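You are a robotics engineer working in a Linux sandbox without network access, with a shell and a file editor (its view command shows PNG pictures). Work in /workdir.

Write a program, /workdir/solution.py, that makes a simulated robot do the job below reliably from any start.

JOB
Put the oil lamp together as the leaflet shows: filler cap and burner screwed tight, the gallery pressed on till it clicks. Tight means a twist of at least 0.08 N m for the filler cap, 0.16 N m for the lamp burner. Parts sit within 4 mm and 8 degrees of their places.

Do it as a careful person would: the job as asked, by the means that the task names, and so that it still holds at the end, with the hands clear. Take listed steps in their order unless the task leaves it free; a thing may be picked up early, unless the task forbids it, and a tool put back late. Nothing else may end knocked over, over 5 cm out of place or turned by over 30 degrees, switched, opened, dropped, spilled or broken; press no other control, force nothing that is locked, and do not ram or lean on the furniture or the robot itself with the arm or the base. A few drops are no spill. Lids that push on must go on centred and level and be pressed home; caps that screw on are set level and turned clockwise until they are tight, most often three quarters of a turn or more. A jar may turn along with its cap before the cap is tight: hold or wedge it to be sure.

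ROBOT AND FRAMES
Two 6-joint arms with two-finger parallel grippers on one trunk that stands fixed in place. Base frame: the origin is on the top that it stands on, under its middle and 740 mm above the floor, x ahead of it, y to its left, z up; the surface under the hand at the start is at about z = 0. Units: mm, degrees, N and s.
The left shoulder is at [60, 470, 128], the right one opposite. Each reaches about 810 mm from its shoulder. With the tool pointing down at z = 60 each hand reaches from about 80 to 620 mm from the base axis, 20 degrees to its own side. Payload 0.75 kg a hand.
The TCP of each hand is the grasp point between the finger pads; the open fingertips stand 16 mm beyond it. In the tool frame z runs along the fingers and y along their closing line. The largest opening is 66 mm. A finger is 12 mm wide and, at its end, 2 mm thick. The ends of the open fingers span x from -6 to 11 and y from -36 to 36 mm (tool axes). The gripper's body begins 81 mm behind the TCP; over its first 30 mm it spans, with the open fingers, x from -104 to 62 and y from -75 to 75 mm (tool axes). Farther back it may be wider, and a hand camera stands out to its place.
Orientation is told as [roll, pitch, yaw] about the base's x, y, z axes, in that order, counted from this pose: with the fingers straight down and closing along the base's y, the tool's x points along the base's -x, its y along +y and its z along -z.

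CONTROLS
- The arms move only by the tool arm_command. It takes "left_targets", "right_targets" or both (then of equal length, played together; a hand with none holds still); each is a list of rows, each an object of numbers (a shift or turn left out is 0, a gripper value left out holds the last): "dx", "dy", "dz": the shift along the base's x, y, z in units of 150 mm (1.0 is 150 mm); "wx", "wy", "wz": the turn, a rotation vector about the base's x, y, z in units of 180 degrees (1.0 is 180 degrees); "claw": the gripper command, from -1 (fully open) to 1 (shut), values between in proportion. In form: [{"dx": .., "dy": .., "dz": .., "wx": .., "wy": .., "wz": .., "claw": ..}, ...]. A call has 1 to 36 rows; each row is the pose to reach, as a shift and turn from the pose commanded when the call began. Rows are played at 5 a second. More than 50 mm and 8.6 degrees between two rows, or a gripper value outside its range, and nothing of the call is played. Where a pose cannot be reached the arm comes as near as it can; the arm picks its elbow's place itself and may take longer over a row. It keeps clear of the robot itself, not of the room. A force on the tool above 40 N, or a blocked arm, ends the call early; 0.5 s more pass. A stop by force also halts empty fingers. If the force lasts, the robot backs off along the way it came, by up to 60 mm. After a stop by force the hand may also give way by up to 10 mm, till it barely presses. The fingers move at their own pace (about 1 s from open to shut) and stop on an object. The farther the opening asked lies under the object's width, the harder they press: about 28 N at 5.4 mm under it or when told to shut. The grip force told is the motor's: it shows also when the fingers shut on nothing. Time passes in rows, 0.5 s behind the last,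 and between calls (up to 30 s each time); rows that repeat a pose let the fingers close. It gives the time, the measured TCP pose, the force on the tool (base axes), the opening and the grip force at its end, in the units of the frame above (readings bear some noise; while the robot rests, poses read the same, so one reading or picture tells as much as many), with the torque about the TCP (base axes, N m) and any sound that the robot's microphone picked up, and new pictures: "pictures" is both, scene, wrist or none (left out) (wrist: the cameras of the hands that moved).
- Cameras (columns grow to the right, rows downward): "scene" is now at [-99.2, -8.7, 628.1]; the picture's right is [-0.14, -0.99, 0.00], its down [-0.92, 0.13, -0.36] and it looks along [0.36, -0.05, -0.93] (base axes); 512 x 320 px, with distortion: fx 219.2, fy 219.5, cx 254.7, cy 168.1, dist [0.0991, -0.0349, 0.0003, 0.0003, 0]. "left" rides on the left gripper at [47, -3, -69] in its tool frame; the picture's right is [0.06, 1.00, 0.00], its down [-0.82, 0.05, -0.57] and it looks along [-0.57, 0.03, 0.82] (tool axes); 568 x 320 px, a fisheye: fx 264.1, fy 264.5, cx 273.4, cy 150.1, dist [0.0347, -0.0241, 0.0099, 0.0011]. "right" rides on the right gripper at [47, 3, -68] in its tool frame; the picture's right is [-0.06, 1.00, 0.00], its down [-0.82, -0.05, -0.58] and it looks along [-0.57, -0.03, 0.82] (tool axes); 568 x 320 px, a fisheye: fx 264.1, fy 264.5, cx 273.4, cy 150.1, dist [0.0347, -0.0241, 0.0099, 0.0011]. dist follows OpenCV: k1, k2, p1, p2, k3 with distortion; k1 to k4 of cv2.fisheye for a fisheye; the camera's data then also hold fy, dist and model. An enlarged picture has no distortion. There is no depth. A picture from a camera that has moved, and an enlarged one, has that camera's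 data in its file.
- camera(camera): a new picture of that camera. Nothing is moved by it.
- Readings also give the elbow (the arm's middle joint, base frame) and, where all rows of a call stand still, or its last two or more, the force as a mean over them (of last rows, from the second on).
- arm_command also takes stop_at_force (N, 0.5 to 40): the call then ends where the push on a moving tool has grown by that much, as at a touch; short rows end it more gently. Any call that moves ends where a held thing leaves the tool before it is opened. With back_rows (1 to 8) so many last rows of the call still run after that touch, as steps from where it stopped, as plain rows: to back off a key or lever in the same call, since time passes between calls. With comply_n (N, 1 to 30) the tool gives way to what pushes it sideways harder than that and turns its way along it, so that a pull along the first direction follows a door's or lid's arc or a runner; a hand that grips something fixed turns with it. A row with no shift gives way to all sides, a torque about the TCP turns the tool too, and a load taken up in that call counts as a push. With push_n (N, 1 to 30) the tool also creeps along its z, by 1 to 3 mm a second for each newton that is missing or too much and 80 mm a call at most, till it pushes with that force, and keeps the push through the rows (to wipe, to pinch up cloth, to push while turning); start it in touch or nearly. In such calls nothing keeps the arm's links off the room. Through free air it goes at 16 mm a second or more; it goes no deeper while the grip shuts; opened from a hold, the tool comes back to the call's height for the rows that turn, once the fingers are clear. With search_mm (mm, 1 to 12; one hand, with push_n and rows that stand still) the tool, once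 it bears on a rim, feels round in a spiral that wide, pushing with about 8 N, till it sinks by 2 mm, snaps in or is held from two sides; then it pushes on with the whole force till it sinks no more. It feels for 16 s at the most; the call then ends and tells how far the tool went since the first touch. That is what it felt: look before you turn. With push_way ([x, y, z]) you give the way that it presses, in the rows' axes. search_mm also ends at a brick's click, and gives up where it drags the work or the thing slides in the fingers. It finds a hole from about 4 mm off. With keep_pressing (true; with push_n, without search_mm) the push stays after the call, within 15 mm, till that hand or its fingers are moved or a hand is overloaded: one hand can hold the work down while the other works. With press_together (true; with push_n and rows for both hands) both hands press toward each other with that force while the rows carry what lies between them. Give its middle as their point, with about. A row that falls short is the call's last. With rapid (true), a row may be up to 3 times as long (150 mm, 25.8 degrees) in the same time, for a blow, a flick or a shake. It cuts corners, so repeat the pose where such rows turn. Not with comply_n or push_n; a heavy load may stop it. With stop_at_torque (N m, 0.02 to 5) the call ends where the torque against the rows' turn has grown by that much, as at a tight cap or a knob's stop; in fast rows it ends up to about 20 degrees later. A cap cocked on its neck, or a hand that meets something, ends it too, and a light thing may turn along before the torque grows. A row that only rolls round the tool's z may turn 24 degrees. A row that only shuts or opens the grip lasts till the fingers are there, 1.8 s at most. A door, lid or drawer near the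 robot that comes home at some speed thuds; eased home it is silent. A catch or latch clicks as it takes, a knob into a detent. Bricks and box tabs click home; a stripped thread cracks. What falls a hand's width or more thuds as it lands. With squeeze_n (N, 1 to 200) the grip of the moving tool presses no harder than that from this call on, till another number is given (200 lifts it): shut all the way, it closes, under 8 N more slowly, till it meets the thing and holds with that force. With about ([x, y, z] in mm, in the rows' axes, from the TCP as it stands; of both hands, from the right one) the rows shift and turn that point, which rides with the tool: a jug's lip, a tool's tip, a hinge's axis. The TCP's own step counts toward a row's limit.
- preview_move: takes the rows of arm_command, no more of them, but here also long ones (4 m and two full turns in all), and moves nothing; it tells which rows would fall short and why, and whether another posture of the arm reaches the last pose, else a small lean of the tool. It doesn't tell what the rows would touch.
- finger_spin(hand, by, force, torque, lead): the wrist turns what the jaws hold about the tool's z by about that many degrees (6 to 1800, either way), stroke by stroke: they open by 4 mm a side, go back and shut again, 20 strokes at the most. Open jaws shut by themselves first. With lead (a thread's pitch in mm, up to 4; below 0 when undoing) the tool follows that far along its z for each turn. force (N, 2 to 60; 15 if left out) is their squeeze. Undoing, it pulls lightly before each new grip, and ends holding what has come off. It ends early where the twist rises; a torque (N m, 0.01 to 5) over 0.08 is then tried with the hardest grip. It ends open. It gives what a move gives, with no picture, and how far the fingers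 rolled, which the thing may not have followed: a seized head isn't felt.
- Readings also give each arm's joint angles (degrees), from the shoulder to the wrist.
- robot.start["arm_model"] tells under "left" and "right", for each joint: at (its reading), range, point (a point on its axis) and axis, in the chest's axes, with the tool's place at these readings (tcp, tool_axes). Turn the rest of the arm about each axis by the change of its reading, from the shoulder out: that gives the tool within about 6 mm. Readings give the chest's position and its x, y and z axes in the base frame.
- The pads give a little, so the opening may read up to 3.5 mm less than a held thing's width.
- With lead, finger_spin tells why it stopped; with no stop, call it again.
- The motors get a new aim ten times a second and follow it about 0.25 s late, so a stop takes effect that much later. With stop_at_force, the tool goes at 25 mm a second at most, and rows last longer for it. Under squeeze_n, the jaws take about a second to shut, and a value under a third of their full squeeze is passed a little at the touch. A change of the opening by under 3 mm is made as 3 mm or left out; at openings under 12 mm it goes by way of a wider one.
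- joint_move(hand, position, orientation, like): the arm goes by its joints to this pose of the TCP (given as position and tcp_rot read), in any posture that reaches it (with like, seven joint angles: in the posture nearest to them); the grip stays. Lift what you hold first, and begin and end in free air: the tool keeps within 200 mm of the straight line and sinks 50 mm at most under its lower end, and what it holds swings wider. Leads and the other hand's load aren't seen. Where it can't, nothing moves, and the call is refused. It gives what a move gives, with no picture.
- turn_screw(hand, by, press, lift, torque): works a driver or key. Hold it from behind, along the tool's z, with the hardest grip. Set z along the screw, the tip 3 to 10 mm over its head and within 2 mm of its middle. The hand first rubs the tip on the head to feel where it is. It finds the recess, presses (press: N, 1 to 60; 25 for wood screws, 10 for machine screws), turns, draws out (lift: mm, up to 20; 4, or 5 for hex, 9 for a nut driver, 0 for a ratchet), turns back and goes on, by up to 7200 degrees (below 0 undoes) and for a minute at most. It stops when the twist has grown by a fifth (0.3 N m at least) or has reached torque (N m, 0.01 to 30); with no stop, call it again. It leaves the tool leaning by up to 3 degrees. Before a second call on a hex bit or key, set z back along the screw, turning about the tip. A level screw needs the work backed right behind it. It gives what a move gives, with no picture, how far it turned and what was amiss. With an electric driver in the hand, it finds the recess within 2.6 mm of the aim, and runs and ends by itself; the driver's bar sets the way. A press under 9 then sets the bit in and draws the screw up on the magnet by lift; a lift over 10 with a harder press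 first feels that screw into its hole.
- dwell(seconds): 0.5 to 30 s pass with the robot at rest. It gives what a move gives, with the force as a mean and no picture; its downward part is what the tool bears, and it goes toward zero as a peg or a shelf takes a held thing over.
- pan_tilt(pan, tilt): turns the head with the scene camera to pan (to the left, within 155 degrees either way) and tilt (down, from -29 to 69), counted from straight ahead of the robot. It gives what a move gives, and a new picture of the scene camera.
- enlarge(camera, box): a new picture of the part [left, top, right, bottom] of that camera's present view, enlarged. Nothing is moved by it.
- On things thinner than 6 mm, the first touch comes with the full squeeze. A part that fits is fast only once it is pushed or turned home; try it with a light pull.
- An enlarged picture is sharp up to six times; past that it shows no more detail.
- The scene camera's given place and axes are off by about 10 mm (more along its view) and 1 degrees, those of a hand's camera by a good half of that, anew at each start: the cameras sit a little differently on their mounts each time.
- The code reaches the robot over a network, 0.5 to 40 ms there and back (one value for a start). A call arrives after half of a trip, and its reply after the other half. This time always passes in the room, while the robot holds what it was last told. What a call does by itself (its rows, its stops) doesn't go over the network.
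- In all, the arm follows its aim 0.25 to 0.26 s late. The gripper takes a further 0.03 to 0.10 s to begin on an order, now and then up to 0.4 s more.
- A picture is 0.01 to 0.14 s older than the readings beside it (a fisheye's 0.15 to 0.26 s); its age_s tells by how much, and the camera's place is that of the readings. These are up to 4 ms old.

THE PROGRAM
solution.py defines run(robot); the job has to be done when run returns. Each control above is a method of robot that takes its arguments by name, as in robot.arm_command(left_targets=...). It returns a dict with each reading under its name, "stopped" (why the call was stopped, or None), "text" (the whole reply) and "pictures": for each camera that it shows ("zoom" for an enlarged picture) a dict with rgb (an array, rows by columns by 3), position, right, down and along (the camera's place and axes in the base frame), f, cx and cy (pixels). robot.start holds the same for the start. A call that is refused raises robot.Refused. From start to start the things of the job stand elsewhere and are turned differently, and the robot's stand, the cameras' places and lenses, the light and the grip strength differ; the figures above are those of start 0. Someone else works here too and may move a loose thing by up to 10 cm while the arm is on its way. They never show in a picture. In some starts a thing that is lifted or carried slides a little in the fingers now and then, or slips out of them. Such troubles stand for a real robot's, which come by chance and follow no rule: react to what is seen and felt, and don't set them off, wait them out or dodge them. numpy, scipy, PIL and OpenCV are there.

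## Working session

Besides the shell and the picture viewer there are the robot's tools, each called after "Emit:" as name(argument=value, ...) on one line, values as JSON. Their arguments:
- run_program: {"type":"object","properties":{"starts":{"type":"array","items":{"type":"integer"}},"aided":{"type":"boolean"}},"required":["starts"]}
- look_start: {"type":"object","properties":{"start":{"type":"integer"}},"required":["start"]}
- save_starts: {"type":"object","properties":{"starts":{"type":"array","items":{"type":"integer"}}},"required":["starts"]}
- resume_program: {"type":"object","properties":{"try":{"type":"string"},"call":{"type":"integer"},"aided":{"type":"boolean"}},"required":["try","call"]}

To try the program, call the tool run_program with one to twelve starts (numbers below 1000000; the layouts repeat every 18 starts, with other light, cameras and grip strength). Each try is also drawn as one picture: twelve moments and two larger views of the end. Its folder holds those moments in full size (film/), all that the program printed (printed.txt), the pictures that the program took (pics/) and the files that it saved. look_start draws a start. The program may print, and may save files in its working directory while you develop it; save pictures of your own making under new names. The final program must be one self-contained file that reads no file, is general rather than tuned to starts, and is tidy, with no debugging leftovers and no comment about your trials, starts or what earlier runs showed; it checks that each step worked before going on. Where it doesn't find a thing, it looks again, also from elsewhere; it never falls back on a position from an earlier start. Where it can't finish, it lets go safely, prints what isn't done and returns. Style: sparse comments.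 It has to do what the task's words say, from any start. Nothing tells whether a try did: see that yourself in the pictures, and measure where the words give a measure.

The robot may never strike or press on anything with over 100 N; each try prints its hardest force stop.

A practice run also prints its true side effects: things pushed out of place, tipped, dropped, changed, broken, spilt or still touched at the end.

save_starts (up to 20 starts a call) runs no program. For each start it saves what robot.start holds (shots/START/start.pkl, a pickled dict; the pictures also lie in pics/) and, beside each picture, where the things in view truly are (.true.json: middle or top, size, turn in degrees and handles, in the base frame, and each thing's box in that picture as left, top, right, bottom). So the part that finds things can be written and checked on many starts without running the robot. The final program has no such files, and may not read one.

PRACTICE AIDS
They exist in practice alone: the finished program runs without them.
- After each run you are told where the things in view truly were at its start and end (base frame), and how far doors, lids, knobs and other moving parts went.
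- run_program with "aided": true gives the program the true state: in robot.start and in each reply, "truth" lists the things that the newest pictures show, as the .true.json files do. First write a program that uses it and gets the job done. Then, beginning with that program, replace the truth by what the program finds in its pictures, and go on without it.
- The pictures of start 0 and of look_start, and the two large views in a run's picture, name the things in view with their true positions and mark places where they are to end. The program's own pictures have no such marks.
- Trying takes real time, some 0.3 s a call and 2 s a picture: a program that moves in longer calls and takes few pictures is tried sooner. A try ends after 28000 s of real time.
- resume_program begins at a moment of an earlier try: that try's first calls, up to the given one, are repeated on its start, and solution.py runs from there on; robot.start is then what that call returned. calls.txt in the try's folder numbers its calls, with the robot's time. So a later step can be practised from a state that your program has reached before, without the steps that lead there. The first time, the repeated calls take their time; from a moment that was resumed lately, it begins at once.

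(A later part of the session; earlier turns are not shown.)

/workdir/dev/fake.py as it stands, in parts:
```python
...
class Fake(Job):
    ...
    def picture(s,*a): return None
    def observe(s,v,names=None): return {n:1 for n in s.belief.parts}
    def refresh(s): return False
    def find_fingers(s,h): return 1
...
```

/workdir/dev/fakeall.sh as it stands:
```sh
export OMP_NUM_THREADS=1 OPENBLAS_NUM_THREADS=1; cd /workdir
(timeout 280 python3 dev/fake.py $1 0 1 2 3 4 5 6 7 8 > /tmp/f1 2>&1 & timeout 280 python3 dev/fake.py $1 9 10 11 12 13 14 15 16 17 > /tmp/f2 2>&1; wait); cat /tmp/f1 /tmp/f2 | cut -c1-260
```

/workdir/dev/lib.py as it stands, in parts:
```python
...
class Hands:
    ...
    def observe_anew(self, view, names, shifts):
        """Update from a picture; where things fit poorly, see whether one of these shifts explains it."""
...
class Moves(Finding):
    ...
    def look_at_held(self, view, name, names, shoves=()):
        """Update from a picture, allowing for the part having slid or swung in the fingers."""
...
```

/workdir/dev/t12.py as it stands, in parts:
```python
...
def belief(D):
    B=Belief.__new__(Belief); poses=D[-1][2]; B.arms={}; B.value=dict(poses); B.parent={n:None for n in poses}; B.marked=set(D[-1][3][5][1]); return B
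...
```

```bash
cd /workdir && python3 - <<'E'
s=open('dev/fake.py').read()
s=s.replace("    def observe(s,v,names=None): return {n:1 for n in s.belief.parts}\n","    def observe(s,v,names=None,**k): return {n:1 for n in s.belief.parts}\n    def observe_anew(s,*a,**k): return {n:1 for n in s.belief.parts}\n    def look_at_held(s,*a,**k): return 1\n")
open('dev/fake.py','w').write(s)
E
bash dev/fakeall.sh 11 2>&1 | tail -25; cat src/75_fit.py src/80_job.py
```

```text
0 12s 1720 fon:L0 cap:R0x4e86 bur:R108 bur:R62 bur:R0x5e69 rin:L0 wic:R0 spr:R10 gal:R10+r0 chi:R30 sha:R60
1 25s 1747 fon:L10 cap:R0x5e75 bur:R70 bur:R0x5e50 rin:L0 wic:R10 spr:L0 gal:R10+l0 chi:R30 sha:R60
2 13s 1733 fon:L10 cap:R0x4e54 bur:R62 bur:R0x4e62 rin:L0 wic:L0 spr:L0 gal:R10+l0 chi:R30 sha:R60
3 14s 1749 fon:L0 cap:R0x4e47 bur:R108 bur:R62 bur:L0x5e89 rin:L0 wic:R20 spr:L0 gal:R20+l0 chi:R30 sha:R60
4 13s 1647 fon:L10 cap:R0x5e83 bur:R62 bur:R0x4e61 rin:L10 wic:R10 spr:L10 gal:R10+r0 chi:L30 sha:R60
5 12s 1741 fon:L10 cap:L10 cap:R0x4e85 bur:R54 bur:R0x5e71 rin:L20 wic:R0 spr:L20 gal:R20+r0 chi:R30 sha:R60
6 13s 1815 fon:L0 cap:R0 cap:L0x5e82 bur:L108 bur:R62 bur:L0x5e61 rin:L10 wic:R40 spr:L30 gal:R30+l0 chi:L30 sha:R60
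7 11s 1748 fon:L0 cap:R0 cap:L0x5e82 bur:R50 bur:L0x4e60 rin:L10 wic:L30 spr:L10 gal:L40+l0 chi:R40 sha:R60
8 12s 1796 fon:L0 cap:L0x4e88 bur:R108 bur:R62 bur:L0x5e86 rin:L0 wic:R20 spr:L20 gal:L20+l0 chi:L30 sha:R60
9 10s 1715 fon:L0 cap:L0x5e79 bur:L66 bur:L0x4e56 rin:L10 wic:R40 spr:L10 gal:L10+l0 chi:L50 sha:R60
10 12s 1618 fon:L0 cap:R0x5e79 bur:R62 bur:R0x4e55 rin:L10 wic:R10 spr:R10 gal:L10+l0 chi:R30 sha:R60
11 9s 1626 fon:L20 cap:R0x5e83 bur:R66 bur:R0x5e62 rin:L30 wic:R10 spr:R10 gal:R10+r0 chi:R40 sha:R60
12 10s 1674 fon:L20 cap:R0x4e85 bur:L66 bur:R0x5e72 rin:L30 wic:R0 spr:R0 gal:R0+r0 chi:R30 sha:R60
13 10s 1699 fon:L0 cap:L0x5e85 bur:R138 bur:R62 bur:L0x5e65 rin:L0 wic:L10 spr:L10 gal:R30+l0 chi:R40 sha:R60
14 11s 1596 fon:L0 cap:R0x5e78 bur:R62 bur:R0x5e54 rin:L10 wic:R10 spr:R40 gal:R10+r0 chi:R30 sha:R60
15 13s 1763 fon:L0 cap:R0x4e88 bur:R62 bur:R0x5e75 rin:L0 wic:L0 spr:R0 gal:R0+r0 chi:L30 sha:R60
16 11s 1636 fon:L0 cap:R0x4e89 bur:R0x5e78 rin:L0 wic:R0 spr:R0 gal:R0+r0 chi:R30 sha:R60
17 16s 1747 fon:L0 cap:R0 cap:L0x4e112 bur:R66 bur:L0x5e99 rin:L0 wic:L0 spr:L20 gal:R30+l0 chi:L30 sha:R60


# ---------------------------------------------------------------- fitting and screwing

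Screw = namedtuple("Screw", "twist press")
SCREWS = {"cap": Screw(0.08, 3), "burner": Screw(0.16, 12)}
WRIST_DRAG = 0.05
FINGERTIP = np.array([3.5, 0, 14.5])


class Fitting(Moves):
    def liking(self, name):
        """What else speaks for a plan: room to turn a screw, or a filler that is easy to get at."""
        def winding(plan):
            return min(SIDES[plan.hand] * self.joints(plan.hand, plan.target @ plan.grip)[5], 0) / 100

        def filler(plan):
            at = plan.target @ np.array(SEATS["cap"].at)
            return -min(max(self.span(hand, at), 460) / 30 + detour[hand] for hand in SIDES)

        if name == "font":
            detour = {hand: 2 * (self.reach(hand, "cap", self.pose("cap"), (0,)) == -np.inf) for hand in SIDES}
            return filler
        return winding if name in SCREWS else indifferent

    def fetch(self, name):
        """Pick a part up so that it can go on its seat."""
        tilts, rise = (0,) if name in SCREWS else GRIPS[name].tilts, SEATS[name].clear + 20
        for _ in range(5):
            self.refresh()
            now = tilts
            if self.lying(name) or self.inverted(name):
                now = () if self.inverted(name) or name in SCREWS or name in MARKS else RAISING_TILTS[::-1]
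            elif name in MARKS:
                self.mark(name)
            plan = self.choose(name, [self.seat(name)], rise, now, self.liking(name))
            if plan is not None:
                return self.take(name, plan)
            self.relay(name, tilts, rise)
        raise Trouble(f"no way to take the {name}")

    def look_at_joint(self, camera, name):
        """Enlarge the place where a part meets its seat. Returns the share of the part's edges found."""
        B, part, seat = self.belief, self.pose(name), self.seat(name)
        radius = 30 if name == "ring" else RADIUS[name]
        rim = np.array([radius * heading(a) for a in range(0, 360, 30)])
        points = np.vstack([part @ rim, part @ (rim + Z * min(HEIGHT[name], 60)), seat @ (rim - Z * 5)])
        B.doubt("stand", [0.3, 0.3, 0, 0, 0, 0])
        if B.on_lamp("font"):
            B.doubt("font", [0.3, 0.3, 0, 0, 0, 0.3])
        view, names = self.picture_of(camera, points, 14), [n for n in B.parts if n == name or B.on_lamp(n)]
        if B.holder(name):
            return self.look_at_held(view, name, names, self.shoves(name))
        return self.observe_anew(view, names, self.shoves(name)).get(name, 0)

    def watch(self, hand, name):
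        """Bring the free hand to see the joint from the side that the working hand's camera judges worst."""
        other, point = OTHER[hand], self.seat(name) @ (Z * (SEATS[name].entry + 8))
        ray = unit((point - self.eye(hand).p) * [1, 1, 0])
        return self.viewpoint(other, point, 140 + RADIUS[name], lambda s: s[:, 2] + np.abs(np.cross(s, ray)[:, 2]))

    def insert(self, name):
        """Carry a held part over its seat, measure from two sides how it stands there, and lower it."""
        hand, seat = self.belief.parent[name], SEATS[name]
        self.carry(name, spun(self.seat(name)), seat.clear + 20, self.liking(name))
        self.look_at_joint(hand, name)
        cameras = (hand, OTHER[hand]) if self.watch(hand, name) else (hand,)

        def measure():
            self.check_grip(hand, name)
            if max([self.look_at_joint(camera, name) for camera in cameras]) < 0.4:
                raise Trouble(f"cannot make out the {name} in the fingers")

        if seat.clear > seat.entry:
            self.approach(hand, self.over(name, self.seat(name), seat.clear), -Z, 12)
            measure()
        aside = np.zeros(3)
        for _ in range(4):
            self.approach(hand, self.over(name, self.seat(name), seat.entry).shifted(aside), -Z, 12)
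            measure()
            self.creep(hand, self.over(name, self.seat(name), -3).shifted(aside), -Z, self.belief.value[name].p)
            measure()
            miss = self.pose(name).p - self.seat(name).p
            if self.gap(name, self.seat(name))[1] <= seat.rest:
                return
            # It has caught on a rim: aim a little the other way, and after that round about.
            aside = seat.play * unit(about(2, 120) @ aside if aside.any() else -miss * [1, 1, 0])
            self.arms[hand].settle()
            self.glide(hand, self.pose(hand).shifted(Z * max(5, seat.entry + 12 - miss[2])), 6)
        raise Trouble(f"the {name} caught on the way down")

    def release(self, hand, name):
        """Let go of a part that sits on its seat."""
        B, seat = self.belief, SEATS[name]
        local = self.pose(seat.on).inv @ self.pose(name)
        self.let_go(hand)
        at = local.p if name == "cap" else np.r_[seat.at[:2], local.p[2]]
        B.put(name, Pose(at, swing(local.axis, Z) @ local.R), [0.2, 0.2, 1, 0.3, 0.3, 1], seat.on)
        B.follow_cap()

    def twist(self, hand):
        return -float(self.arms[hand].reading("torque") @ self.arms[hand].pose.axis)

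    def roll_room(self, hand, name):
        """How far the wrist is free to roll clockwise, and back."""
        arm = self.arms[hand]
        room = []
        for way in (-arm.side, arm.side):
            q = arm.q + np.arange(5, 350, 5.0)[:, None] * way * np.eye(6)[5]
            free = (np.abs(q[:, 5]) < 167) & (
                self.room.clearance(hand, q, loose_opening(name), skip=[name], tips=False) > 3)
            room.append(5.0 * np.argmin(free))
        return room

    def regrip(self, hand, name):
        """Open, roll back, and take the part again on its axis."""
        arm = self.arms[hand]
        self.release(hand, name)
        self.park(OTHER[hand])
        back = self.roll_room(hand, name)[1]
        for _ in range(2 if back else 0):
            arm.roll(-back / 2, 20)
        grip = grip_pose(name, bearing(-(self.pose(name).inv @ self.pose(hand)).R[:, 0]), 0)
        for _ in range(3):
            self.approach(hand, self.pose(name) @ grip, -Z, 8)
            if self.look_at_joint(hand, name) < 0.35:
                self.lose(name, f"the {name} is not on its thread")
            goal = self.pose(name) @ grip
            self.creep(hand, goal, -Z)
            miss = self.pose(hand).inv @ goal.p
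            if -1.5 < miss[0] < 2.5 and miss[2] > -3.5:
                break
        self.close_on(hand, name)

    def press(self, hand, force):
        arm, step = self.arms[hand], 0.5
        for _ in range(10):
            arm.send([np.r_[-Z * step, 0, 0, 0]] * 5)
            missing = force - arm.reading("wrist_force")[2]
            if missing < 1:
                return
            step = np.clip(missing / 1.5, 1, 5)

    def stroke(self, hand, name):
        """Turn the held part clockwise as far as the wrist goes. Returns whether its twist rose."""
        arm, span = self.arms[hand], self.roll_room(hand, name)[0] - 25
        for _ in range(2 if span > 0 else 0):
            self.press(hand, SCREWS[name].press)
            stopped = arm.roll(span / 2, 8, stop_at_torque=0.12)
            self.check_grip(hand, name)
            if stopped:
                return "torque" in stopped
        return False

    def tighten(self, hand, name, extra):
        """Turn on in small plain steps, since a stop lets the wrist spring back. Returns the twist borne."""
        arm, screw, most = self.arms[hand], SCREWS[name], 0.0
        self.press(hand, screw.press + extra)
        start = arm.pose.p
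        for _ in range(5):
            arm.roll(5, 2.5)
            self.link.call("dwell", seconds=0.5)
            self.check_grip(hand, name)
            most = max(most, self.twist(hand) - WRIST_DRAG)
            if most > screw.twist + 0.07 or norm((arm.pose.p - start)[:2]) > 2.5 or arm.opening < self.width - 0.5:
                break
            if arm.reading("wrist_force")[2] < screw.press + extra - 3:
                self.press(hand, screw.press + extra)
        print(f"The {name} bore a twist of {most:.2f} N m.")
        return most

    def screw(self, name):
        """Screw a part on, till it has borne its twist in two grips running. Returns the hand."""
        B = self.belief
        if not B.holder(name):
            self.grasp(name, self.handiest(name, self.grips(name, self.pose(name), 0), self.liking(name)))
        hand, firm, weak = B.parent[name], 0, 0
        self.arms[hand].load = 0.0
        if name == "burner":
            B.ignored.add("cap")
            B.marked.discard("font")
        try:
            if angle(self.pose(hand).axis, -Z) > 3 or norm(B.value[name].p[:2]) > 2.5:
                self.regrip(hand, name)
            self.fast.add(name)
            for _ in range(16):
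                if firm or self.stroke(hand, name):
                    bore = self.tighten(hand, name, min(2 * weak, 6)) > SCREWS[name].twist + (0.04 if weak < 3 else 0.01)
                    firm, weak = (firm + 1, weak) if bore else (0, weak + 1)
                if firm == 2:
                    return hand
                self.regrip(hand, name)
            raise Trouble(f"the {name} does not get tight")
        finally:
            if B.holder(name):
                self.release(hand, name)

    def snap(self, name):
        """Press the gallery down by its inner shoulder with both fingertips, till it clicks. Returns the hand."""
        shoulder = Z * SEATS["chimney"].at[2]
        grips = [Pose(shoulder - R @ FINGERTIP, R) for yaw in YAWS for tilt in (0, 12) for R in [tool_axes(yaw, tilt)]]
        plan = self.handiest(name, grips, lambda plan: -angle(plan.grip.axis, -Z) / 15)
        hand, arm = plan.hand, self.arms[plan.hand]
        goal = self.reach_for(name, plan, 27.5, 34)
        if self.creep(hand, goal.shifted(-3 * Z), -Z, FINGERTIP) > 7:
            raise Trouble(f"the fingertips caught on the way into the {name}")
        for _ in range(16):
            if "snap" in self.link.heard or arm.reading("wrist_force")[2] > 36 or arm.send([np.r_[-3 * Z, 0, 0, 0]]):
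                break
        arm.settle()
        return hand


# ---------------------------------------------------------------- the job

UPRIGHT_REACH = 550.0
FAULTS = (Trouble, ArithmeticError, LookupError, ValueError, cv2.error)


class Job(Fitting):
    def get_bearings(self):
        """Find the parts, and learn from them how arms and cameras truly stand."""
        self.room.furniture = UNSEEN
        self.park_both()
        for pan in (0, 25, -25):
            if len(self.missing) > 2 or "leaflet" not in self.landmarks:
                self.identify(self.overview(pan))
        if len(self.belief.parts) < 4:
            raise Trouble("cannot find the parts")
        for hand in SIDES:
            self.park(OTHER[hand])
            self.calibrate(hand)
            self.furnish()
        self.locate()

    def draw_stand_near(self):
        """Screwing needs an upright hand over the lamp; if none reaches that far, draw the stand a little nearer."""
        def far(point):
            return min(self.span(hand, point) for hand in SIDES)

        self.refresh()
        stand = self.pose("stand")
        spots = np.array([stand.p + r * heading(a) for r in (0, 20, 30, 40) for a in YAWS])
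        goal = min(spots[self.room.free(spots, "stand") > RADIUS["stand"] + 10], key=far, default=stand.p)
        if far(stand.p) < UPRIGHT_REACH or far(goal) > far(stand.p) - 10:
            return
        way = unit(goal - stand.p)
        hooks = [stand.inv @ Pose(stand.p + 48 * way + 30 * Z, tool_axes(bearing(way) + yaw)) for yaw in (90, -90)]
        plan = self.handiest("stand", hooks)
        hand, hook = plan.hand, self.reach_for("stand", plan, 0.0)
        self.creep(hand, hook, -Z)
        self.creep(hand, hook.shifted(goal - stand.p + 14 * way), way, push=15)
        self.belief.value["stand"] = Pose(goal, stand.R)
        self.belief.doubt("stand", [6, 6, 0, 0, 0, 0])
        self.glide(hand, self.pose(hand).shifted(-8 * way), 4)
        self.back_off(hand)
        self.look("scene", "stand")

    def check_seat(self, hand, name):
        """See that a part which has been let go sits in its place."""
        B, seat = self.belief, SEATS[name]
        placed = Pose(seat.at, B.value[name].R)
        B.put(name, placed, [0.7, 0.7, 1.5, 1.5, 1.5, 1], seat.on)
        view = self.picture_of(hand, self.pose(name) @ part_balls(name)[:, :3], 20)
        names = [n for n in B.parts if B.on_lamp(n)]
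        shifts = self.shoves(name) + [Shift({name: [4, 4, 8, 5, 5, 0]}, [name])]
        share = self.observe_anew(view, names, shifts).get(name, 0)
        miss, height, tilt = self.gap(name, self.seat(name))
        fast = name in SCREWS or name == "gallery"
        if share < 0.4 and not fast:
            B.forget(name)
            raise Trouble(f"the {name} is not on the lamp")
        if (miss > 3 or abs(height) > 3 or tilt > 6) and not fast:
            B.put(name, self.pose(name), [1, 1, 1, 2, 2, 1])
            raise Trouble(f"the {name} sits {miss:.0f} mm aside, {height:.0f} mm high and {tilt:.0f} degrees askew")
        B.put(name, placed, [0.3, 0.3, 0.3, 0.2, 0.2, 1], seat.on)
        if height > 3:
            raise Trouble(f"the {name} still stands {height:.0f} mm high")

    def attempt(self, name, holds):
        """Take a part on from wherever it has got to."""
        B = self.belief
        for lost in self.missing:
            self.retrieve(lost)
        if holds >= 2:
            self.put_aside(name)
            self.find_anew(name)
        if B.parent[name] is None:
            self.fetch(name)
        hand = B.holder(name)
        if hand:
            self.link.heard = ""
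            self.insert(name)
            if name not in SCREWS:
                self.release(hand, name)
                self.back_off(hand)
        if name in SCREWS:
            hand = self.screw(name)
            self.back_off(hand)
        if name == "gallery" and "snap" not in self.link.heard:
            hand = self.snap(name)
            self.back_off(hand)
            if "snap" not in self.link.heard:
                raise Trouble("the gallery did not click")
        self.check_seat(hand or "scene", name)

    def withdraw(self, hand):
        """Get a hand out of a tight place: up with what it holds, else open and back along its fingers."""
        B, arm = self.belief, self.arms[hand]
        arm.settle()
        for name, _ in self.carried(hand):
            if self.grips_still(hand):
                miss, height, _ = self.gap(name, self.seat(name))
                rise = SEATS[name].clear + 20 - height if miss < 30 else LIFT - self.pose(name).p[2]
                if rise > 2:
                    self.glide(hand, self.pose(hand).shifted(Z * rise), 6)
                return
            B.forget(name)
            arm.load = 0.0
        if arm.reading("finger_force") > 5:
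            arm.settle(min(FULL_OPEN, arm.opening + 16))
        if self.room.clearance(hand, arm.q, arm.opening)[0] < 20 or self.pose(hand).p[2] < 60:
            self.back_off(hand)

    def recover(self):
        for hand in SIDES:
            self.snags[hand].append(self.pose(hand))
            try:
                self.withdraw(hand)
            except FAULTS as trouble:
                print(f"The {hand} hand could not draw back: {trouble}.")

    def persist(self, step, tries):
        for left in reversed(range(tries)):
            try:
                return step()
            except FAULTS as trouble:
                if not left:
                    raise
                print(f"Trying again: {trouble}.")
                self.recover()

    def mount(self, name):
        holds = 0

        def step():
            nonlocal holds
            holds = holds % 2 + 1 if name in self.belief.value and self.belief.holder(name) else 0
            self.attempt(name, holds)

        self.persist(step, 8)
        print(f"The {name} is on.")

    def leave(self):
        """Put down whatever is held, and take the hands away."""
        self.recover()
        for hand in SIDES:
            for name, _ in self.carried(hand):
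                try:
                    self.put_aside(name)
                except FAULTS as trouble:
                    print(f"The {name} could not be put aside: {trouble}.")
        self.persist(self.park_both, 2)

    def assemble(self):
        left = list(SEATS)
        try:
            self.persist(self.get_bearings, 2)
            self.persist(self.draw_stand_near, 3)
            while left:
                self.mount(left[0])
                left.pop(0)
        except FAULTS as trouble:
            print(f"Giving up: {trouble}.")
        finally:
            print(f"Not put on: {', '.join(left)}." if left else "The lamp is put together.")
            try:
                self.leave()
            except FAULTS as trouble:
                print(f"The hands could not be taken away: {trouble}.")


def run(robot):
    Job(robot).assemble()
```

Emit:
run_program(starts=[187,188,189,190,191,192,196,198,199,200,201,203], aided=true)

```text
start 187: the program ran to its end; ended at 1190 s after 915 calls; force stops 0; side effects: none; picture: runs/051_start187/film.png
truly, at the start (base frame, mm): iron lamp stand middle [368.0, 53.0, 13.0], turned -91.0 degrees; brass lamp font middle [156.0, 111.0, 30.0], turned 78.0 degrees; shade ring middle [394.0, 367.0, 6.0], turned 173.0 degrees; round wick middle [251.0, -141.0, 13.0], turned 10.0 degrees; flame spreader middle [308.0, 174.0, 16.0], turned -96.0 degrees; glass chimney middle [486.0, -80.0, 75.0], turned 97.0 degrees; green lamp shade middle [412.0, -274.0, 44.0], turned -15.0 degrees; filler cap middle [316.0, -79.0, 8.0], turned 13.0 degrees; lamp burner middle [176.0, -105.0, 14.0], turned -83.0 degrees; chimney gallery middle [528.0, 22.0, 14.0], turned 38.0 degrees; drilled block middle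 [483.0, 180.0, 10.0], turned -90.0 degrees; oil lamp leaflet middle [662.0, 320.0, 133.0], turned -90.0 degrees
truly, at the end (base frame, mm): iron lamp stand middle [368.0, 51.0, 13.0], turned -91.0 degrees; brass lamp font middle [369.0, 50.0, 40.0], turned 95.0 degrees; shade ring middle [368.0, 50.0, 92.0], turned 97.0 degrees; round wick middle [368.0, 49.0, 119.0], turned 46.0 degrees; flame spreader middle [369.0, 49.0, 128.0], turned -133.0 degrees; glass chimney middle [368.0, 50.0, 184.0], turned 123.0 degrees; green lamp shade middle [368.0, 51.0, 133.0], turned -37.0 degrees; filler cap middle [364.0, 100.0, 62.0], turned 14.0 degrees; lamp burner middle [364.0, 44.0, 96.0], turned -39.0 degrees
~[122] the cap is not where it was.
c0.23 c0.19 b0.30 b0.23 ~[471] stopped in row 5 (left hand): the held thing left the tool.
~[848] stopped in row 8 (right hand): the held thing left the tool.
The lamp is put together.
total 1053s, robot 1190.5, calls 915

start 188: the program ran to its end; ended at 1034 s after 773 calls; force stops 0; side effects: none; picture: runs/051_start188/film.png
truly, at the start (base frame, mm): iron lamp stand middle [282.0, 84.0, 13.0], turned -104.0 degrees; brass lamp font middle [229.0, 334.0, 30.0], turned -58.0 degrees; shade ring middle [413.0, 348.0, 6.0], turned -94.0 degrees; round wick middle [274.0, -322.0, 13.0], turned -137.0 degrees; flame spreader middle [300.0, -112.0, 16.0], turned -65.0 degrees; glass chimney middle [422.0, -28.0, 75.0], turned 95.0 degrees; green lamp shade middle [514.0, -144.0, 44.0], turned 80.0 degrees; filler cap middle [446.0, 33.0, 8.0], turned -125.0 degrees; lamp burner middle [392.0, -114.0, 14.0], turned 56.0 degrees; chimney gallery middle [169.0, -150.0, 14.0], turned -39.0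 degrees; drilled block middle [433.0, 180.0, 10.0], turned -90.0 degrees; oil lamp leaflet middle [599.0, 248.0, 133.0], turned -89.0 degrees
truly, at the end (base frame, mm): iron lamp stand middle [282.0, 82.0, 13.0], turned -104.0 degrees; brass lamp font middle [283.0, 82.0, 40.0], turned -139.0 degrees; shade ring middle [284.0, 81.0, 92.0], turned -160.0 degrees; round wick middle [283.0, 82.0, 119.0], turned -58.0 degrees; flame spreader middle [284.0, 82.0, 128.0], turned -91.0 degrees; glass chimney middle [284.0, 81.0, 184.0], turned 68.0 degrees; green lamp shade middle [283.0, 81.0, 133.0], turned 100.0 degrees; filler cap middle [246.0, 49.0, 62.0], turned 170.0 degrees; lamp burner middle [277.0, 85.0, 96.0], turned -117.0 degrees; chimney gallery middle [283.0, 82.0, 110.0], turned 9.0 degrees; drilled block middle [433.0, 180.0, 10.0], turned -90.0 degrees
c0.16 c0.17 b0.26 b0.27 The lamp is put together.
total 877s, robot 1033.7, calls 773

start 189: the program ran to its end; ended at 1120 s after 872 calls; force stops 0; side effects: none; picture: runs/051_start189/film.png
truly, at the start (base frame, mm): iron lamp stand middle [456.0, 51.0, 13.0], turned -98.0 degrees; brass lamp font middle [299.0, 259.0, 30.0], turned -83.0 degrees; shade ring middle [466.0, 321.0, 6.0], turned -11.0 degrees; round wick middle [225.0, -222.0, 13.0], turned -151.0 degrees; flame spreader middle [312.0, 113.0, 16.0], turned 122.0 degrees; glass chimney middle [422.0, -143.0, 75.0], turned 9.0 degrees; green lamp shade middle [452.0, -273.0, 44.0], turned 106.0 degrees; filler cap middle [215.0, 70.0, 8.0], turned 150.0 degrees; lamp burner middle [338.0, -82.0, 14.0], turned 50.0 degrees; chimney gallery middle [290.0, 10.0, 14.0], turned 142.0 degrees;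 drilled block middle [483.0, 180.0, 10.0], turned -90.0 degrees; oil lamp leaflet middle [662.0, 320.0, 133.0], turned -90.0 degrees
truly, at the end (base frame, mm): iron lamp stand middle [424.0, 71.0, 13.0], turned -95.0 degrees; brass lamp font middle [425.0, 71.0, 40.0], turned 123.0 degrees; shade ring middle [425.0, 71.0, 92.0], turned -11.0 degrees; round wick middle [425.0, 72.0, 119.0], turned -176.0 degrees; flame spreader middle [426.0, 71.0, 128.0], turned 96.0 degrees; glass chimney middle [424.0, 72.0, 184.0], turned -3.0 degrees; green lamp shade middle [425.0, 70.0, 133.0], turned -174.0 degrees; filler cap middle [398.0, 113.0, 62.0], turned -157.0 degrees; lamp burner middle [420.0, 77.0, 96.0], turned -142.0 degrees; chimney gallery middle [425.0, 71.0, 110.0], turned 146.0 degrees
~[127] things have been moved.
c0.23 c0.18 b0.30 b0.27 The lamp is put together.
total 975s, robot 1120.2, calls 872

start 190: the program ran to its end; ended at 1034 s after 822 calls; force stops 0; side effects: none; picture: runs/051_start190/film.png
truly, at the start (base frame, mm): iron lamp stand middle [313.0, 0.0, 13.0], turned -90.0 degrees; brass lamp font middle [102.0, 207.0, 30.0], turned 179.0 degrees; shade ring middle [270.0, 253.0, 6.0], turned 12.0 degrees; round wick middle [172.0, 66.0, 13.0], turned 39.0 degrees; flame spreader middle [430.0, -63.0, 16.0], turned 136.0 degrees; glass chimney middle [512.0, -79.0, 75.0], turned 130.0 degrees; green lamp shade middle [358.0, -221.0, 44.0], turned 89.0 degrees; filler cap middle [188.0, -2.0, 8.0], turned 23.0 degrees; lamp burner middle [131.0, -242.0, 14.0], turned -101.0 degrees; chimney gallery middle [139.0, -81.0, 14.0], turned 13.0 degrees; drilled block middle [433.0, 130.0, 10.0], turned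 -90.0 degrees; oil lamp leaflet middle [583.0, 286.0, 133.0], turned -88.0 degrees
truly, at the end (base frame, mm): iron lamp stand middle [314.0, 0.0, 13.0], turned -90.0 degrees; brass lamp font middle [315.0, 1.0, 40.0], turned 106.0 degrees; shade ring middle [314.0, 0.0, 92.0], turned 24.0 degrees; round wick middle [314.0, 1.0, 119.0], turned 17.0 degrees; glass chimney middle [315.0, 1.0, 184.0], turned 155.0 degrees; green lamp shade middle [315.0, 1.0, 133.0], turned 84.0 degrees; filler cap middle [301.0, 49.0, 62.0], turned 9.0 degrees; lamp burner middle [317.0, -6.0, 96.0], turned 18.0 degrees; chimney gallery middle [315.0, 1.0, 110.0], turned 38.0 degrees; oil lamp leaflet middle [583.0, 286.0, 133.0], turned -88.0 degrees
c0.16 c0.16 b0.25 b0.29 The lamp is put together.
total 915s, robot 1034.4, calls 822

start 191: the program ran to its end; ended at 1013 s after 769 calls; force stops 0; side effects: none; picture: runs/051_start191/film.png
truly, at the start (base frame, mm): iron lamp stand middle [374.0, -63.0, 13.0], turned -89.0 degrees; brass lamp font middle [301.0, 133.0, 30.0], turned -86.0 degrees; shade ring middle [460.0, 227.0, 6.0], turned -81.0 degrees; round wick middle [462.0, -214.0, 13.0], turned 17.0 degrees; flame spreader middle [188.0, -85.0, 16.0], turned -172.0 degrees; glass chimney middle [579.0, -85.0, 75.0], turned 8.0 degrees; green lamp shade middle [402.0, -330.0, 44.0], turned 62.0 degrees; filler cap middle [233.0, 22.0, 8.0], turned -135.0 degrees; lamp burner middle [73.0, -149.0, 14.0], turned -72.0 degrees; chimney gallery middle [233.0, -227.0, 14.0], turned 165.0 degrees; drilled block middle [483.0, 80.0, 10.0], turned -90.0 degrees; oil lamp leaflet middle [656.0, 194.0, 133.0], turned -93.0 degrees
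truly, at the end (base frame, mm): iron lamp stand middle [374.0, -64.0, 13.0], turned -89.0 degrees; brass lamp font middle [374.0, -64.0, 40.0], turned -128.0 degrees; shade ring middle [374.0, -65.0, 92.0], turned -140.0 degrees; round wick middle [373.0, -64.0, 119.0], turned 60.0 degrees; flame spreader middle [374.0, -64.0, 128.0], turned -161.0 degrees; glass chimney middle [374.0, -65.0, 184.0], turned 5.0 degrees; green lamp shade middle [373.0, -63.0, 133.0], turned 44.0 degrees; filler cap middle [342.0, -103.0, 62.0], turned -144.0 degrees; chimney gallery middle [374.0, -64.0, 110.0], turned 110.0 degrees
c0.09 c0.17 c0.19 b0.26 b0.28 The lamp is put together.
total 883s, robot 1013.2, calls 769

start 192: the program ran to its end; ended at 1018 s after 780 calls; force stops 0; side effects: none; picture: runs/051_start192/film.png
truly, at the start (base frame, mm): iron lamp stand middle [339.0, -66.0, 13.0], turned -87.0 degrees; brass lamp font middle [252.0, 219.0, 30.0], turned 79.0 degrees; shade ring middle [428.0, 209.0, 6.0], turned -83.0 degrees; round wick middle [170.0, -211.0, 13.0], turned -173.0 degrees; flame spreader middle [127.0, 2.0, 16.0], turned -82.0 degrees; glass chimney middle [388.0, -389.0, 75.0], turned -26.0 degrees; green lamp shade middle [603.0, -218.0, 44.0], turned 160.0 degrees; filler cap middle [349.0, -281.0, 8.0], turned -102.0 degrees; lamp burner middle [508.0, -53.0, 14.0], turned 73.0 degrees; chimney gallery middle [211.0, -295.0, 14.0], turned 140.0 degrees; drilled block middle [483.0, 80.0, 10.0], turned -90.0 degrees; oil lamp leaflet middle [659.0, 172.0, 133.0], turned -91.0 degrees
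truly, at the end (base frame, mm): iron lamp stand middle [340.0, -65.0, 13.0], turned -88.0 degrees; brass lamp font middle [340.0, -64.0, 40.0], turned -97.0 degrees; shade ring middle [341.0, -65.0, 92.0], turned -96.0 degrees; round wick middle [341.0, -64.0, 119.0], turned 93.0 degrees; flame spreader middle [340.0, -65.0, 128.0], turned -133.0 degrees; glass chimney middle [341.0, -64.0, 184.0], turned 31.0 degrees; green lamp shade middle [341.0, -64.0, 133.0], turned -160.0 degrees; filler cap middle [335.0, -114.0, 62.0], turned -136.0 degrees; chimney gallery middle [340.0, -64.0, 110.0], turned -134.0 degrees
c0.19 c0.27 b0.24 b0.24 ~[454] things have been moved.
The lamp is put together.
total 898s, robot 1017.8, calls 780

start 196: the program ran to its end; ended at 931 s after 689 calls; force stops 0; side effects: none; picture: runs/051_start196/film.png
truly, at the start (base frame, mm): iron lamp stand middle [176.0, -17.0, 13.0], turned -167.0 degrees; brass lamp font middle [55.0, 244.0, 30.0], turned -60.0 degrees; shade ring middle [246.0, 265.0, 6.0], turned -103.0 degrees; round wick middle [302.0, -65.0, 13.0], turned -76.0 degrees; flame spreader middle [368.0, -153.0, 16.0], turned -103.0 degrees; glass chimney middle [450.0, -96.0, 75.0], turned -28.0 degrees; green lamp shade middle [261.0, -297.0, 44.0], turned -54.0 degrees; filler cap middle [-80.0, -142.0, 8.0], turned -90.0 degrees; lamp burner middle [20.0, -118.0, 34.0], turned -120.0 degrees; chimney gallery middle [110.0, -273.0, 14.0], turned 79.0 degrees; drilled block middle [333.0, 80.0, 10.0], turned -90.0 degrees; oil lamp leaflet middle [485.0, 253.0, 133.0], turned -90.0 degrees
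truly, at the end (base frame, mm): iron lamp stand middle [178.0, -16.0, 13.0], turned -167.0 degrees; brass lamp font middle [178.0, -15.0, 40.0], turned -35.0 degrees; shade ring middle [178.0, -14.0, 92.0], turned -167.0 degrees; round wick middle [178.0, -14.0, 119.0], turned -72.0 degrees; flame spreader middle [178.0, -15.0, 128.0], turned -103.0 degrees; glass chimney middle [177.0, -14.0, 184.0], turned 16.0 degrees; green lamp shade middle [177.0, -13.0, 133.0], turned -71.0 degrees; filler cap middle [219.0, -44.0, 62.0], turned -124.0 degrees; chimney gallery middle [178.0, -15.0, 110.0], turned 3.0 degrees; oil lamp leaflet middle [485.0, 253.0, 133.0], turned -90.0 degrees
c0.18 c0.19 b0.26 b0.26 The lamp is put together.
total 836s, robot 931.1, calls 689

start 198: the program ran to its end; ended at 1093 s after 829 calls; force stops 0; side effects: none; picture: runs/051_start198/film.png
truly, at the start (base frame, mm): iron lamp stand middle [244.0, -6.0, 13.0], turned -98.0 degrees; brass lamp font middle [114.0, 200.0, 30.0], turned -25.0 degrees; shade ring middle [308.0, 244.0, 6.0], turned -100.0 degrees; round wick middle [99.0, -141.0, 13.0], turned -26.0 degrees; flame spreader middle [379.0, -199.0, 16.0], turned 174.0 degrees; glass chimney middle [92.0, -231.0, 75.0], turned -21.0 degrees; green lamp shade middle [352.0, -330.0, 44.0], turned 121.0 degrees; filler cap middle [367.0, -88.0, 8.0], turned 21.0 degrees; lamp burner middle [235.0, -176.0, 14.0], turned 160.0 degrees; chimney gallery middle [212.0, -393.0, 14.0], turned -97.0 degrees; drilled block middle [383.0, 80.0, 10.0], turned -90.0 degrees; oil lamp leaflet middle [554.0, 183.0, 133.0], turned -94.0 degrees
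truly, at the end (base frame, mm): iron lamp stand middle [244.0, -7.0, 13.0], turned -98.0 degrees; brass lamp font middle [245.0, -8.0, 40.0], turned -91.0 degrees; shade ring middle [244.0, -8.0, 92.0], turned -62.0 degrees; flame spreader middle [245.0, -8.0, 128.0], turned -144.0 degrees; glass chimney middle [244.0, -8.0, 184.0], turned -69.0 degrees; green lamp shade middle [244.0, -8.0, 133.0], turned 179.0 degrees; filler cap middle [244.0, -58.0, 62.0], turned 79.0 degrees; lamp burner middle [247.0, -14.0, 96.0], turned 19.0 degrees
c0.25 c0.20 b0.29 b0.25 ~[428] stopped in row 8 (left hand): the held thing left the tool.
The lamp is put together.
total 990s, robot 1092.6, calls 829

start 199: the program ran to its end; ended at 1143 s after 883 calls; force stops 0; side effects: none; picture: runs/051_start199/film.png
truly, at the start (base frame, mm): iron lamp stand middle [175.0, 60.0, 13.0], turned -88.0 degrees; brass lamp font middle [-26.0, 303.0, 30.0], turned 95.0 degrees; shade ring middle [196.0, 338.0, 6.0], turned -83.0 degrees; round wick middle [354.0, -52.0, 13.0], turned -55.0 degrees; flame spreader middle [202.0, -69.0, 16.0], turned 84.0 degrees; glass chimney middle [-159.0, -80.0, 75.0], turned 72.0 degrees; green lamp shade middle [227.0, -208.0, 44.0], turned 96.0 degrees; filler cap middle [49.0, 68.0, 8.0], turned -126.0 degrees; lamp burner middle [22.0, -105.0, 14.0], turned -152.0 degrees; chimney gallery middle [30.0, -291.0, 14.0], turned -161.0 degrees; oil lamp leaflet middle [456.0, 340.0, 133.0], turned -92.0 degrees; drilled block middle [283.0, 180.0, 10.0], turned -90.0 degrees
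truly, at the end (base frame, mm): iron lamp stand middle [176.0, 61.0, 13.0], turned -88.0 degrees; brass lamp font middle [176.0, 61.0, 40.0], turned 67.0 degrees; shade ring middle [177.0, 62.0, 92.0], turned -104.0 degrees; round wick middle [176.0, 62.0, 119.0], turned -18.0 degrees; flame spreader middle [177.0, 62.0, 128.0], turned 58.0 degrees; glass chimney middle [177.0, 62.0, 184.0], turned 23.0 degrees; green lamp shade middle [177.0, 62.0, 133.0], turned 93.0 degrees; oil lamp leaflet middle [456.0, 340.0, 133.0], turned -92.0 degrees; drilled block middle [283.0, 180.0, 10.0], turned -90.0 degrees
c0.16 c0.15 b0.28 b0.44 ~[770] cannot make out the chimney in the fingers.
The lamp is put together.
total 1036s, robot 1143.0, calls 883

start 200: the program ran to its end; ended at 1139 s after 859 calls; force stops 0; side effects: none; picture: runs/051_start200/film.png
truly, at the start (base frame, mm): iron lamp stand middle [166.0, 43.0, 13.0], turned -88.0 degrees; brass lamp font middle [68.0, 289.0, 30.0], turned 86.0 degrees; shade ring middle [238.0, 289.0, 6.0], turned -92.0 degrees; round wick middle [-133.0, 53.0, 13.0], turned -58.0 degrees; flame spreader middle [25.0, 124.0, 16.0], turned -21.0 degrees; glass chimney middle [328.0, 20.0, 75.0], turned -177.0 degrees; green lamp shade middle [275.0, -266.0, 44.0], turned 145.0 degrees; filler cap middle [150.0, -97.0, 8.0], turned 52.0 degrees; lamp burner middle [323.0, -67.0, 14.0], turned 148.0 degrees; chimney gallery middle [38.0, -137.0, 14.0], turned -170.0 degrees; oil lamp leaflet middle [460.0, 273.0, 133.0], turned -90.0 degrees; drilled block middle [283.0, 180.0, 10.0], turned -90.0 degrees
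truly, at the end (base frame, mm): iron lamp stand middle [166.0, 47.0, 13.0], turned -89.0 degrees; brass lamp font middle [167.0, 48.0, 40.0], turned 48.0 degrees; shade ring middle [167.0, 48.0, 92.0], turned -136.0 degrees; flame spreader middle [167.0, 49.0, 128.0], turned -37.0 degrees; glass chimney middle [167.0, 48.0, 184.0], turned -161.0 degrees; green lamp shade middle [168.0, 47.0, 133.0], turned -155.0 degrees; filler cap middle [200.0, 85.0, 62.0], turned 26.0 degrees; lamp burner middle [160.0, 50.0, 96.0], turned -108.0 degrees; chimney gallery middle [167.0, 48.0, 110.0], turned 129.0 degrees; oil lamp leaflet middle [460.0, 273.0, 133.0], turned -90.0 degrees; drilled block middle [283.0, 180.0, 10.0], turned -90.0 degrees
c0.24 c0.16 ~[276] stopped in row 5 (right hand): the held thing left the tool.
b0.31 b0.30 The lamp is put together.
total 1063s, robot 1139.5, calls 859

start 201: the program ran to its end; ended at 1035 s after 775 calls; force stops 0; side effects: none; picture: runs/051_start201/film.png
truly, at the start (base frame, mm): iron lamp stand middle [234.0, 68.0, 13.0], turned -10.0 degrees; brass lamp font middle [185.0, 272.0, 30.0], turned 152.0 degrees; shade ring middle [384.0, 269.0, 6.0], turned -98.0 degrees; round wick middle [462.0, -13.0, 13.0], turned 112.0 degrees; flame spreader middle [380.0, 152.0, 16.0], turned -176.0 degrees; glass chimney middle [531.0, -45.0, 75.0], turned -143.0 degrees; green lamp shade middle [485.0, -220.0, 44.0], turned 176.0 degrees; filler cap middle [279.0, -64.0, 8.0], turned 146.0 degrees; lamp burner middle [296.0, -360.0, 14.0], turned -66.0 degrees; chimney gallery middle [350.0, -182.0, 14.0], turned 56.0 degrees; drilled block middle [433.0, 130.0, 10.0], turned -90.0 degrees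; oil lamp leaflet middle [593.0, 242.0, 133.0], turned -90.0 degrees
truly, at the end (base frame, mm): iron lamp stand middle [234.0, 68.0, 13.0], turned -11.0 degrees; brass lamp font middle [234.0, 69.0, 40.0], turned 166.0 degrees; shade ring middle [234.0, 69.0, 92.0], turned -131.0 degrees; round wick middle [235.0, 69.0, 119.0], turned 148.0 degrees; flame spreader middle [235.0, 69.0, 128.0], turned 173.0 degrees; glass chimney middle [234.0, 69.0, 184.0], turned -93.0 degrees; green lamp shade middle [235.0, 68.0, 133.0], turned -105.0 degrees; filler cap middle [186.0, 81.0, 62.0], turned 162.0 degrees; lamp burner middle [230.0, 74.0, 96.0], turned -139.0 degrees; chimney gallery middle [234.0, 69.0, 110.0], turned 58.0 degrees
c0.21 c0.18 b0.27 b0.30 ~[514] things have been moved.
The lamp is put together.
total 949s, robot 1034.8, calls 775

start 203: the program ran to its end; ended at 1032 s after 798 calls; force stops 0; side effects: none; picture: runs/051_start203/film.png
truly, at the start (base frame, mm): iron lamp stand middle [316.0, -46.0, 13.0], turned -89.0 degrees; brass lamp font middle [209.0, 153.0, 30.0], turned -19.0 degrees; shade ring middle [406.0, 272.0, 6.0], turned -10.0 degrees; round wick middle [441.0, -75.0, 13.0], turned -97.0 degrees; flame spreader middle [421.0, 104.0, 16.0], turned 43.0 degrees; glass chimney middle [218.0, -294.0, 75.0], turned 44.0 degrees; green lamp shade middle [490.0, -294.0, 44.0], turned 20.0 degrees; filler cap middle [463.0, 26.0, 8.0], turned 37.0 degrees; lamp burner middle [140.0, -124.0, 14.0], turned -91.0 degrees; chimney gallery middle [566.0, -143.0, 14.0], turned -123.0 degrees; drilled block middle [483.0, 80.0, 10.0], turned -90.0 degrees; oil lamp leaflet middle [641.0, 299.0, 133.0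], turned -89.0 degrees
truly, at the end (base frame, mm): iron lamp stand middle [316.0, -45.0, 13.0], turned -89.0 degrees; brass lamp font middle [317.0, -44.0, 40.0], turned -86.0 degrees; shade ring middle [317.0, -45.0, 92.0], turned 1.0 degrees; round wick middle [318.0, -44.0, 119.0], turned -82.0 degrees; flame spreader middle [317.0, -45.0, 128.0], turned 13.0 degrees; glass chimney middle [317.0, -45.0, 184.0], turned 90.0 degrees; green lamp shade middle [318.0, -45.0, 133.0], turned 65.0 degrees; filler cap middle [321.0, -94.0, 62.0], turned -63.0 degrees; lamp burner middle [318.0, -51.0, 96.0], turned 7.0 degrees
c0.23 c0.17 b0.27 b0.33 ~[599] things have been moved.
The lamp is put together.
total 908s, robot 1032.5, calls 798
```

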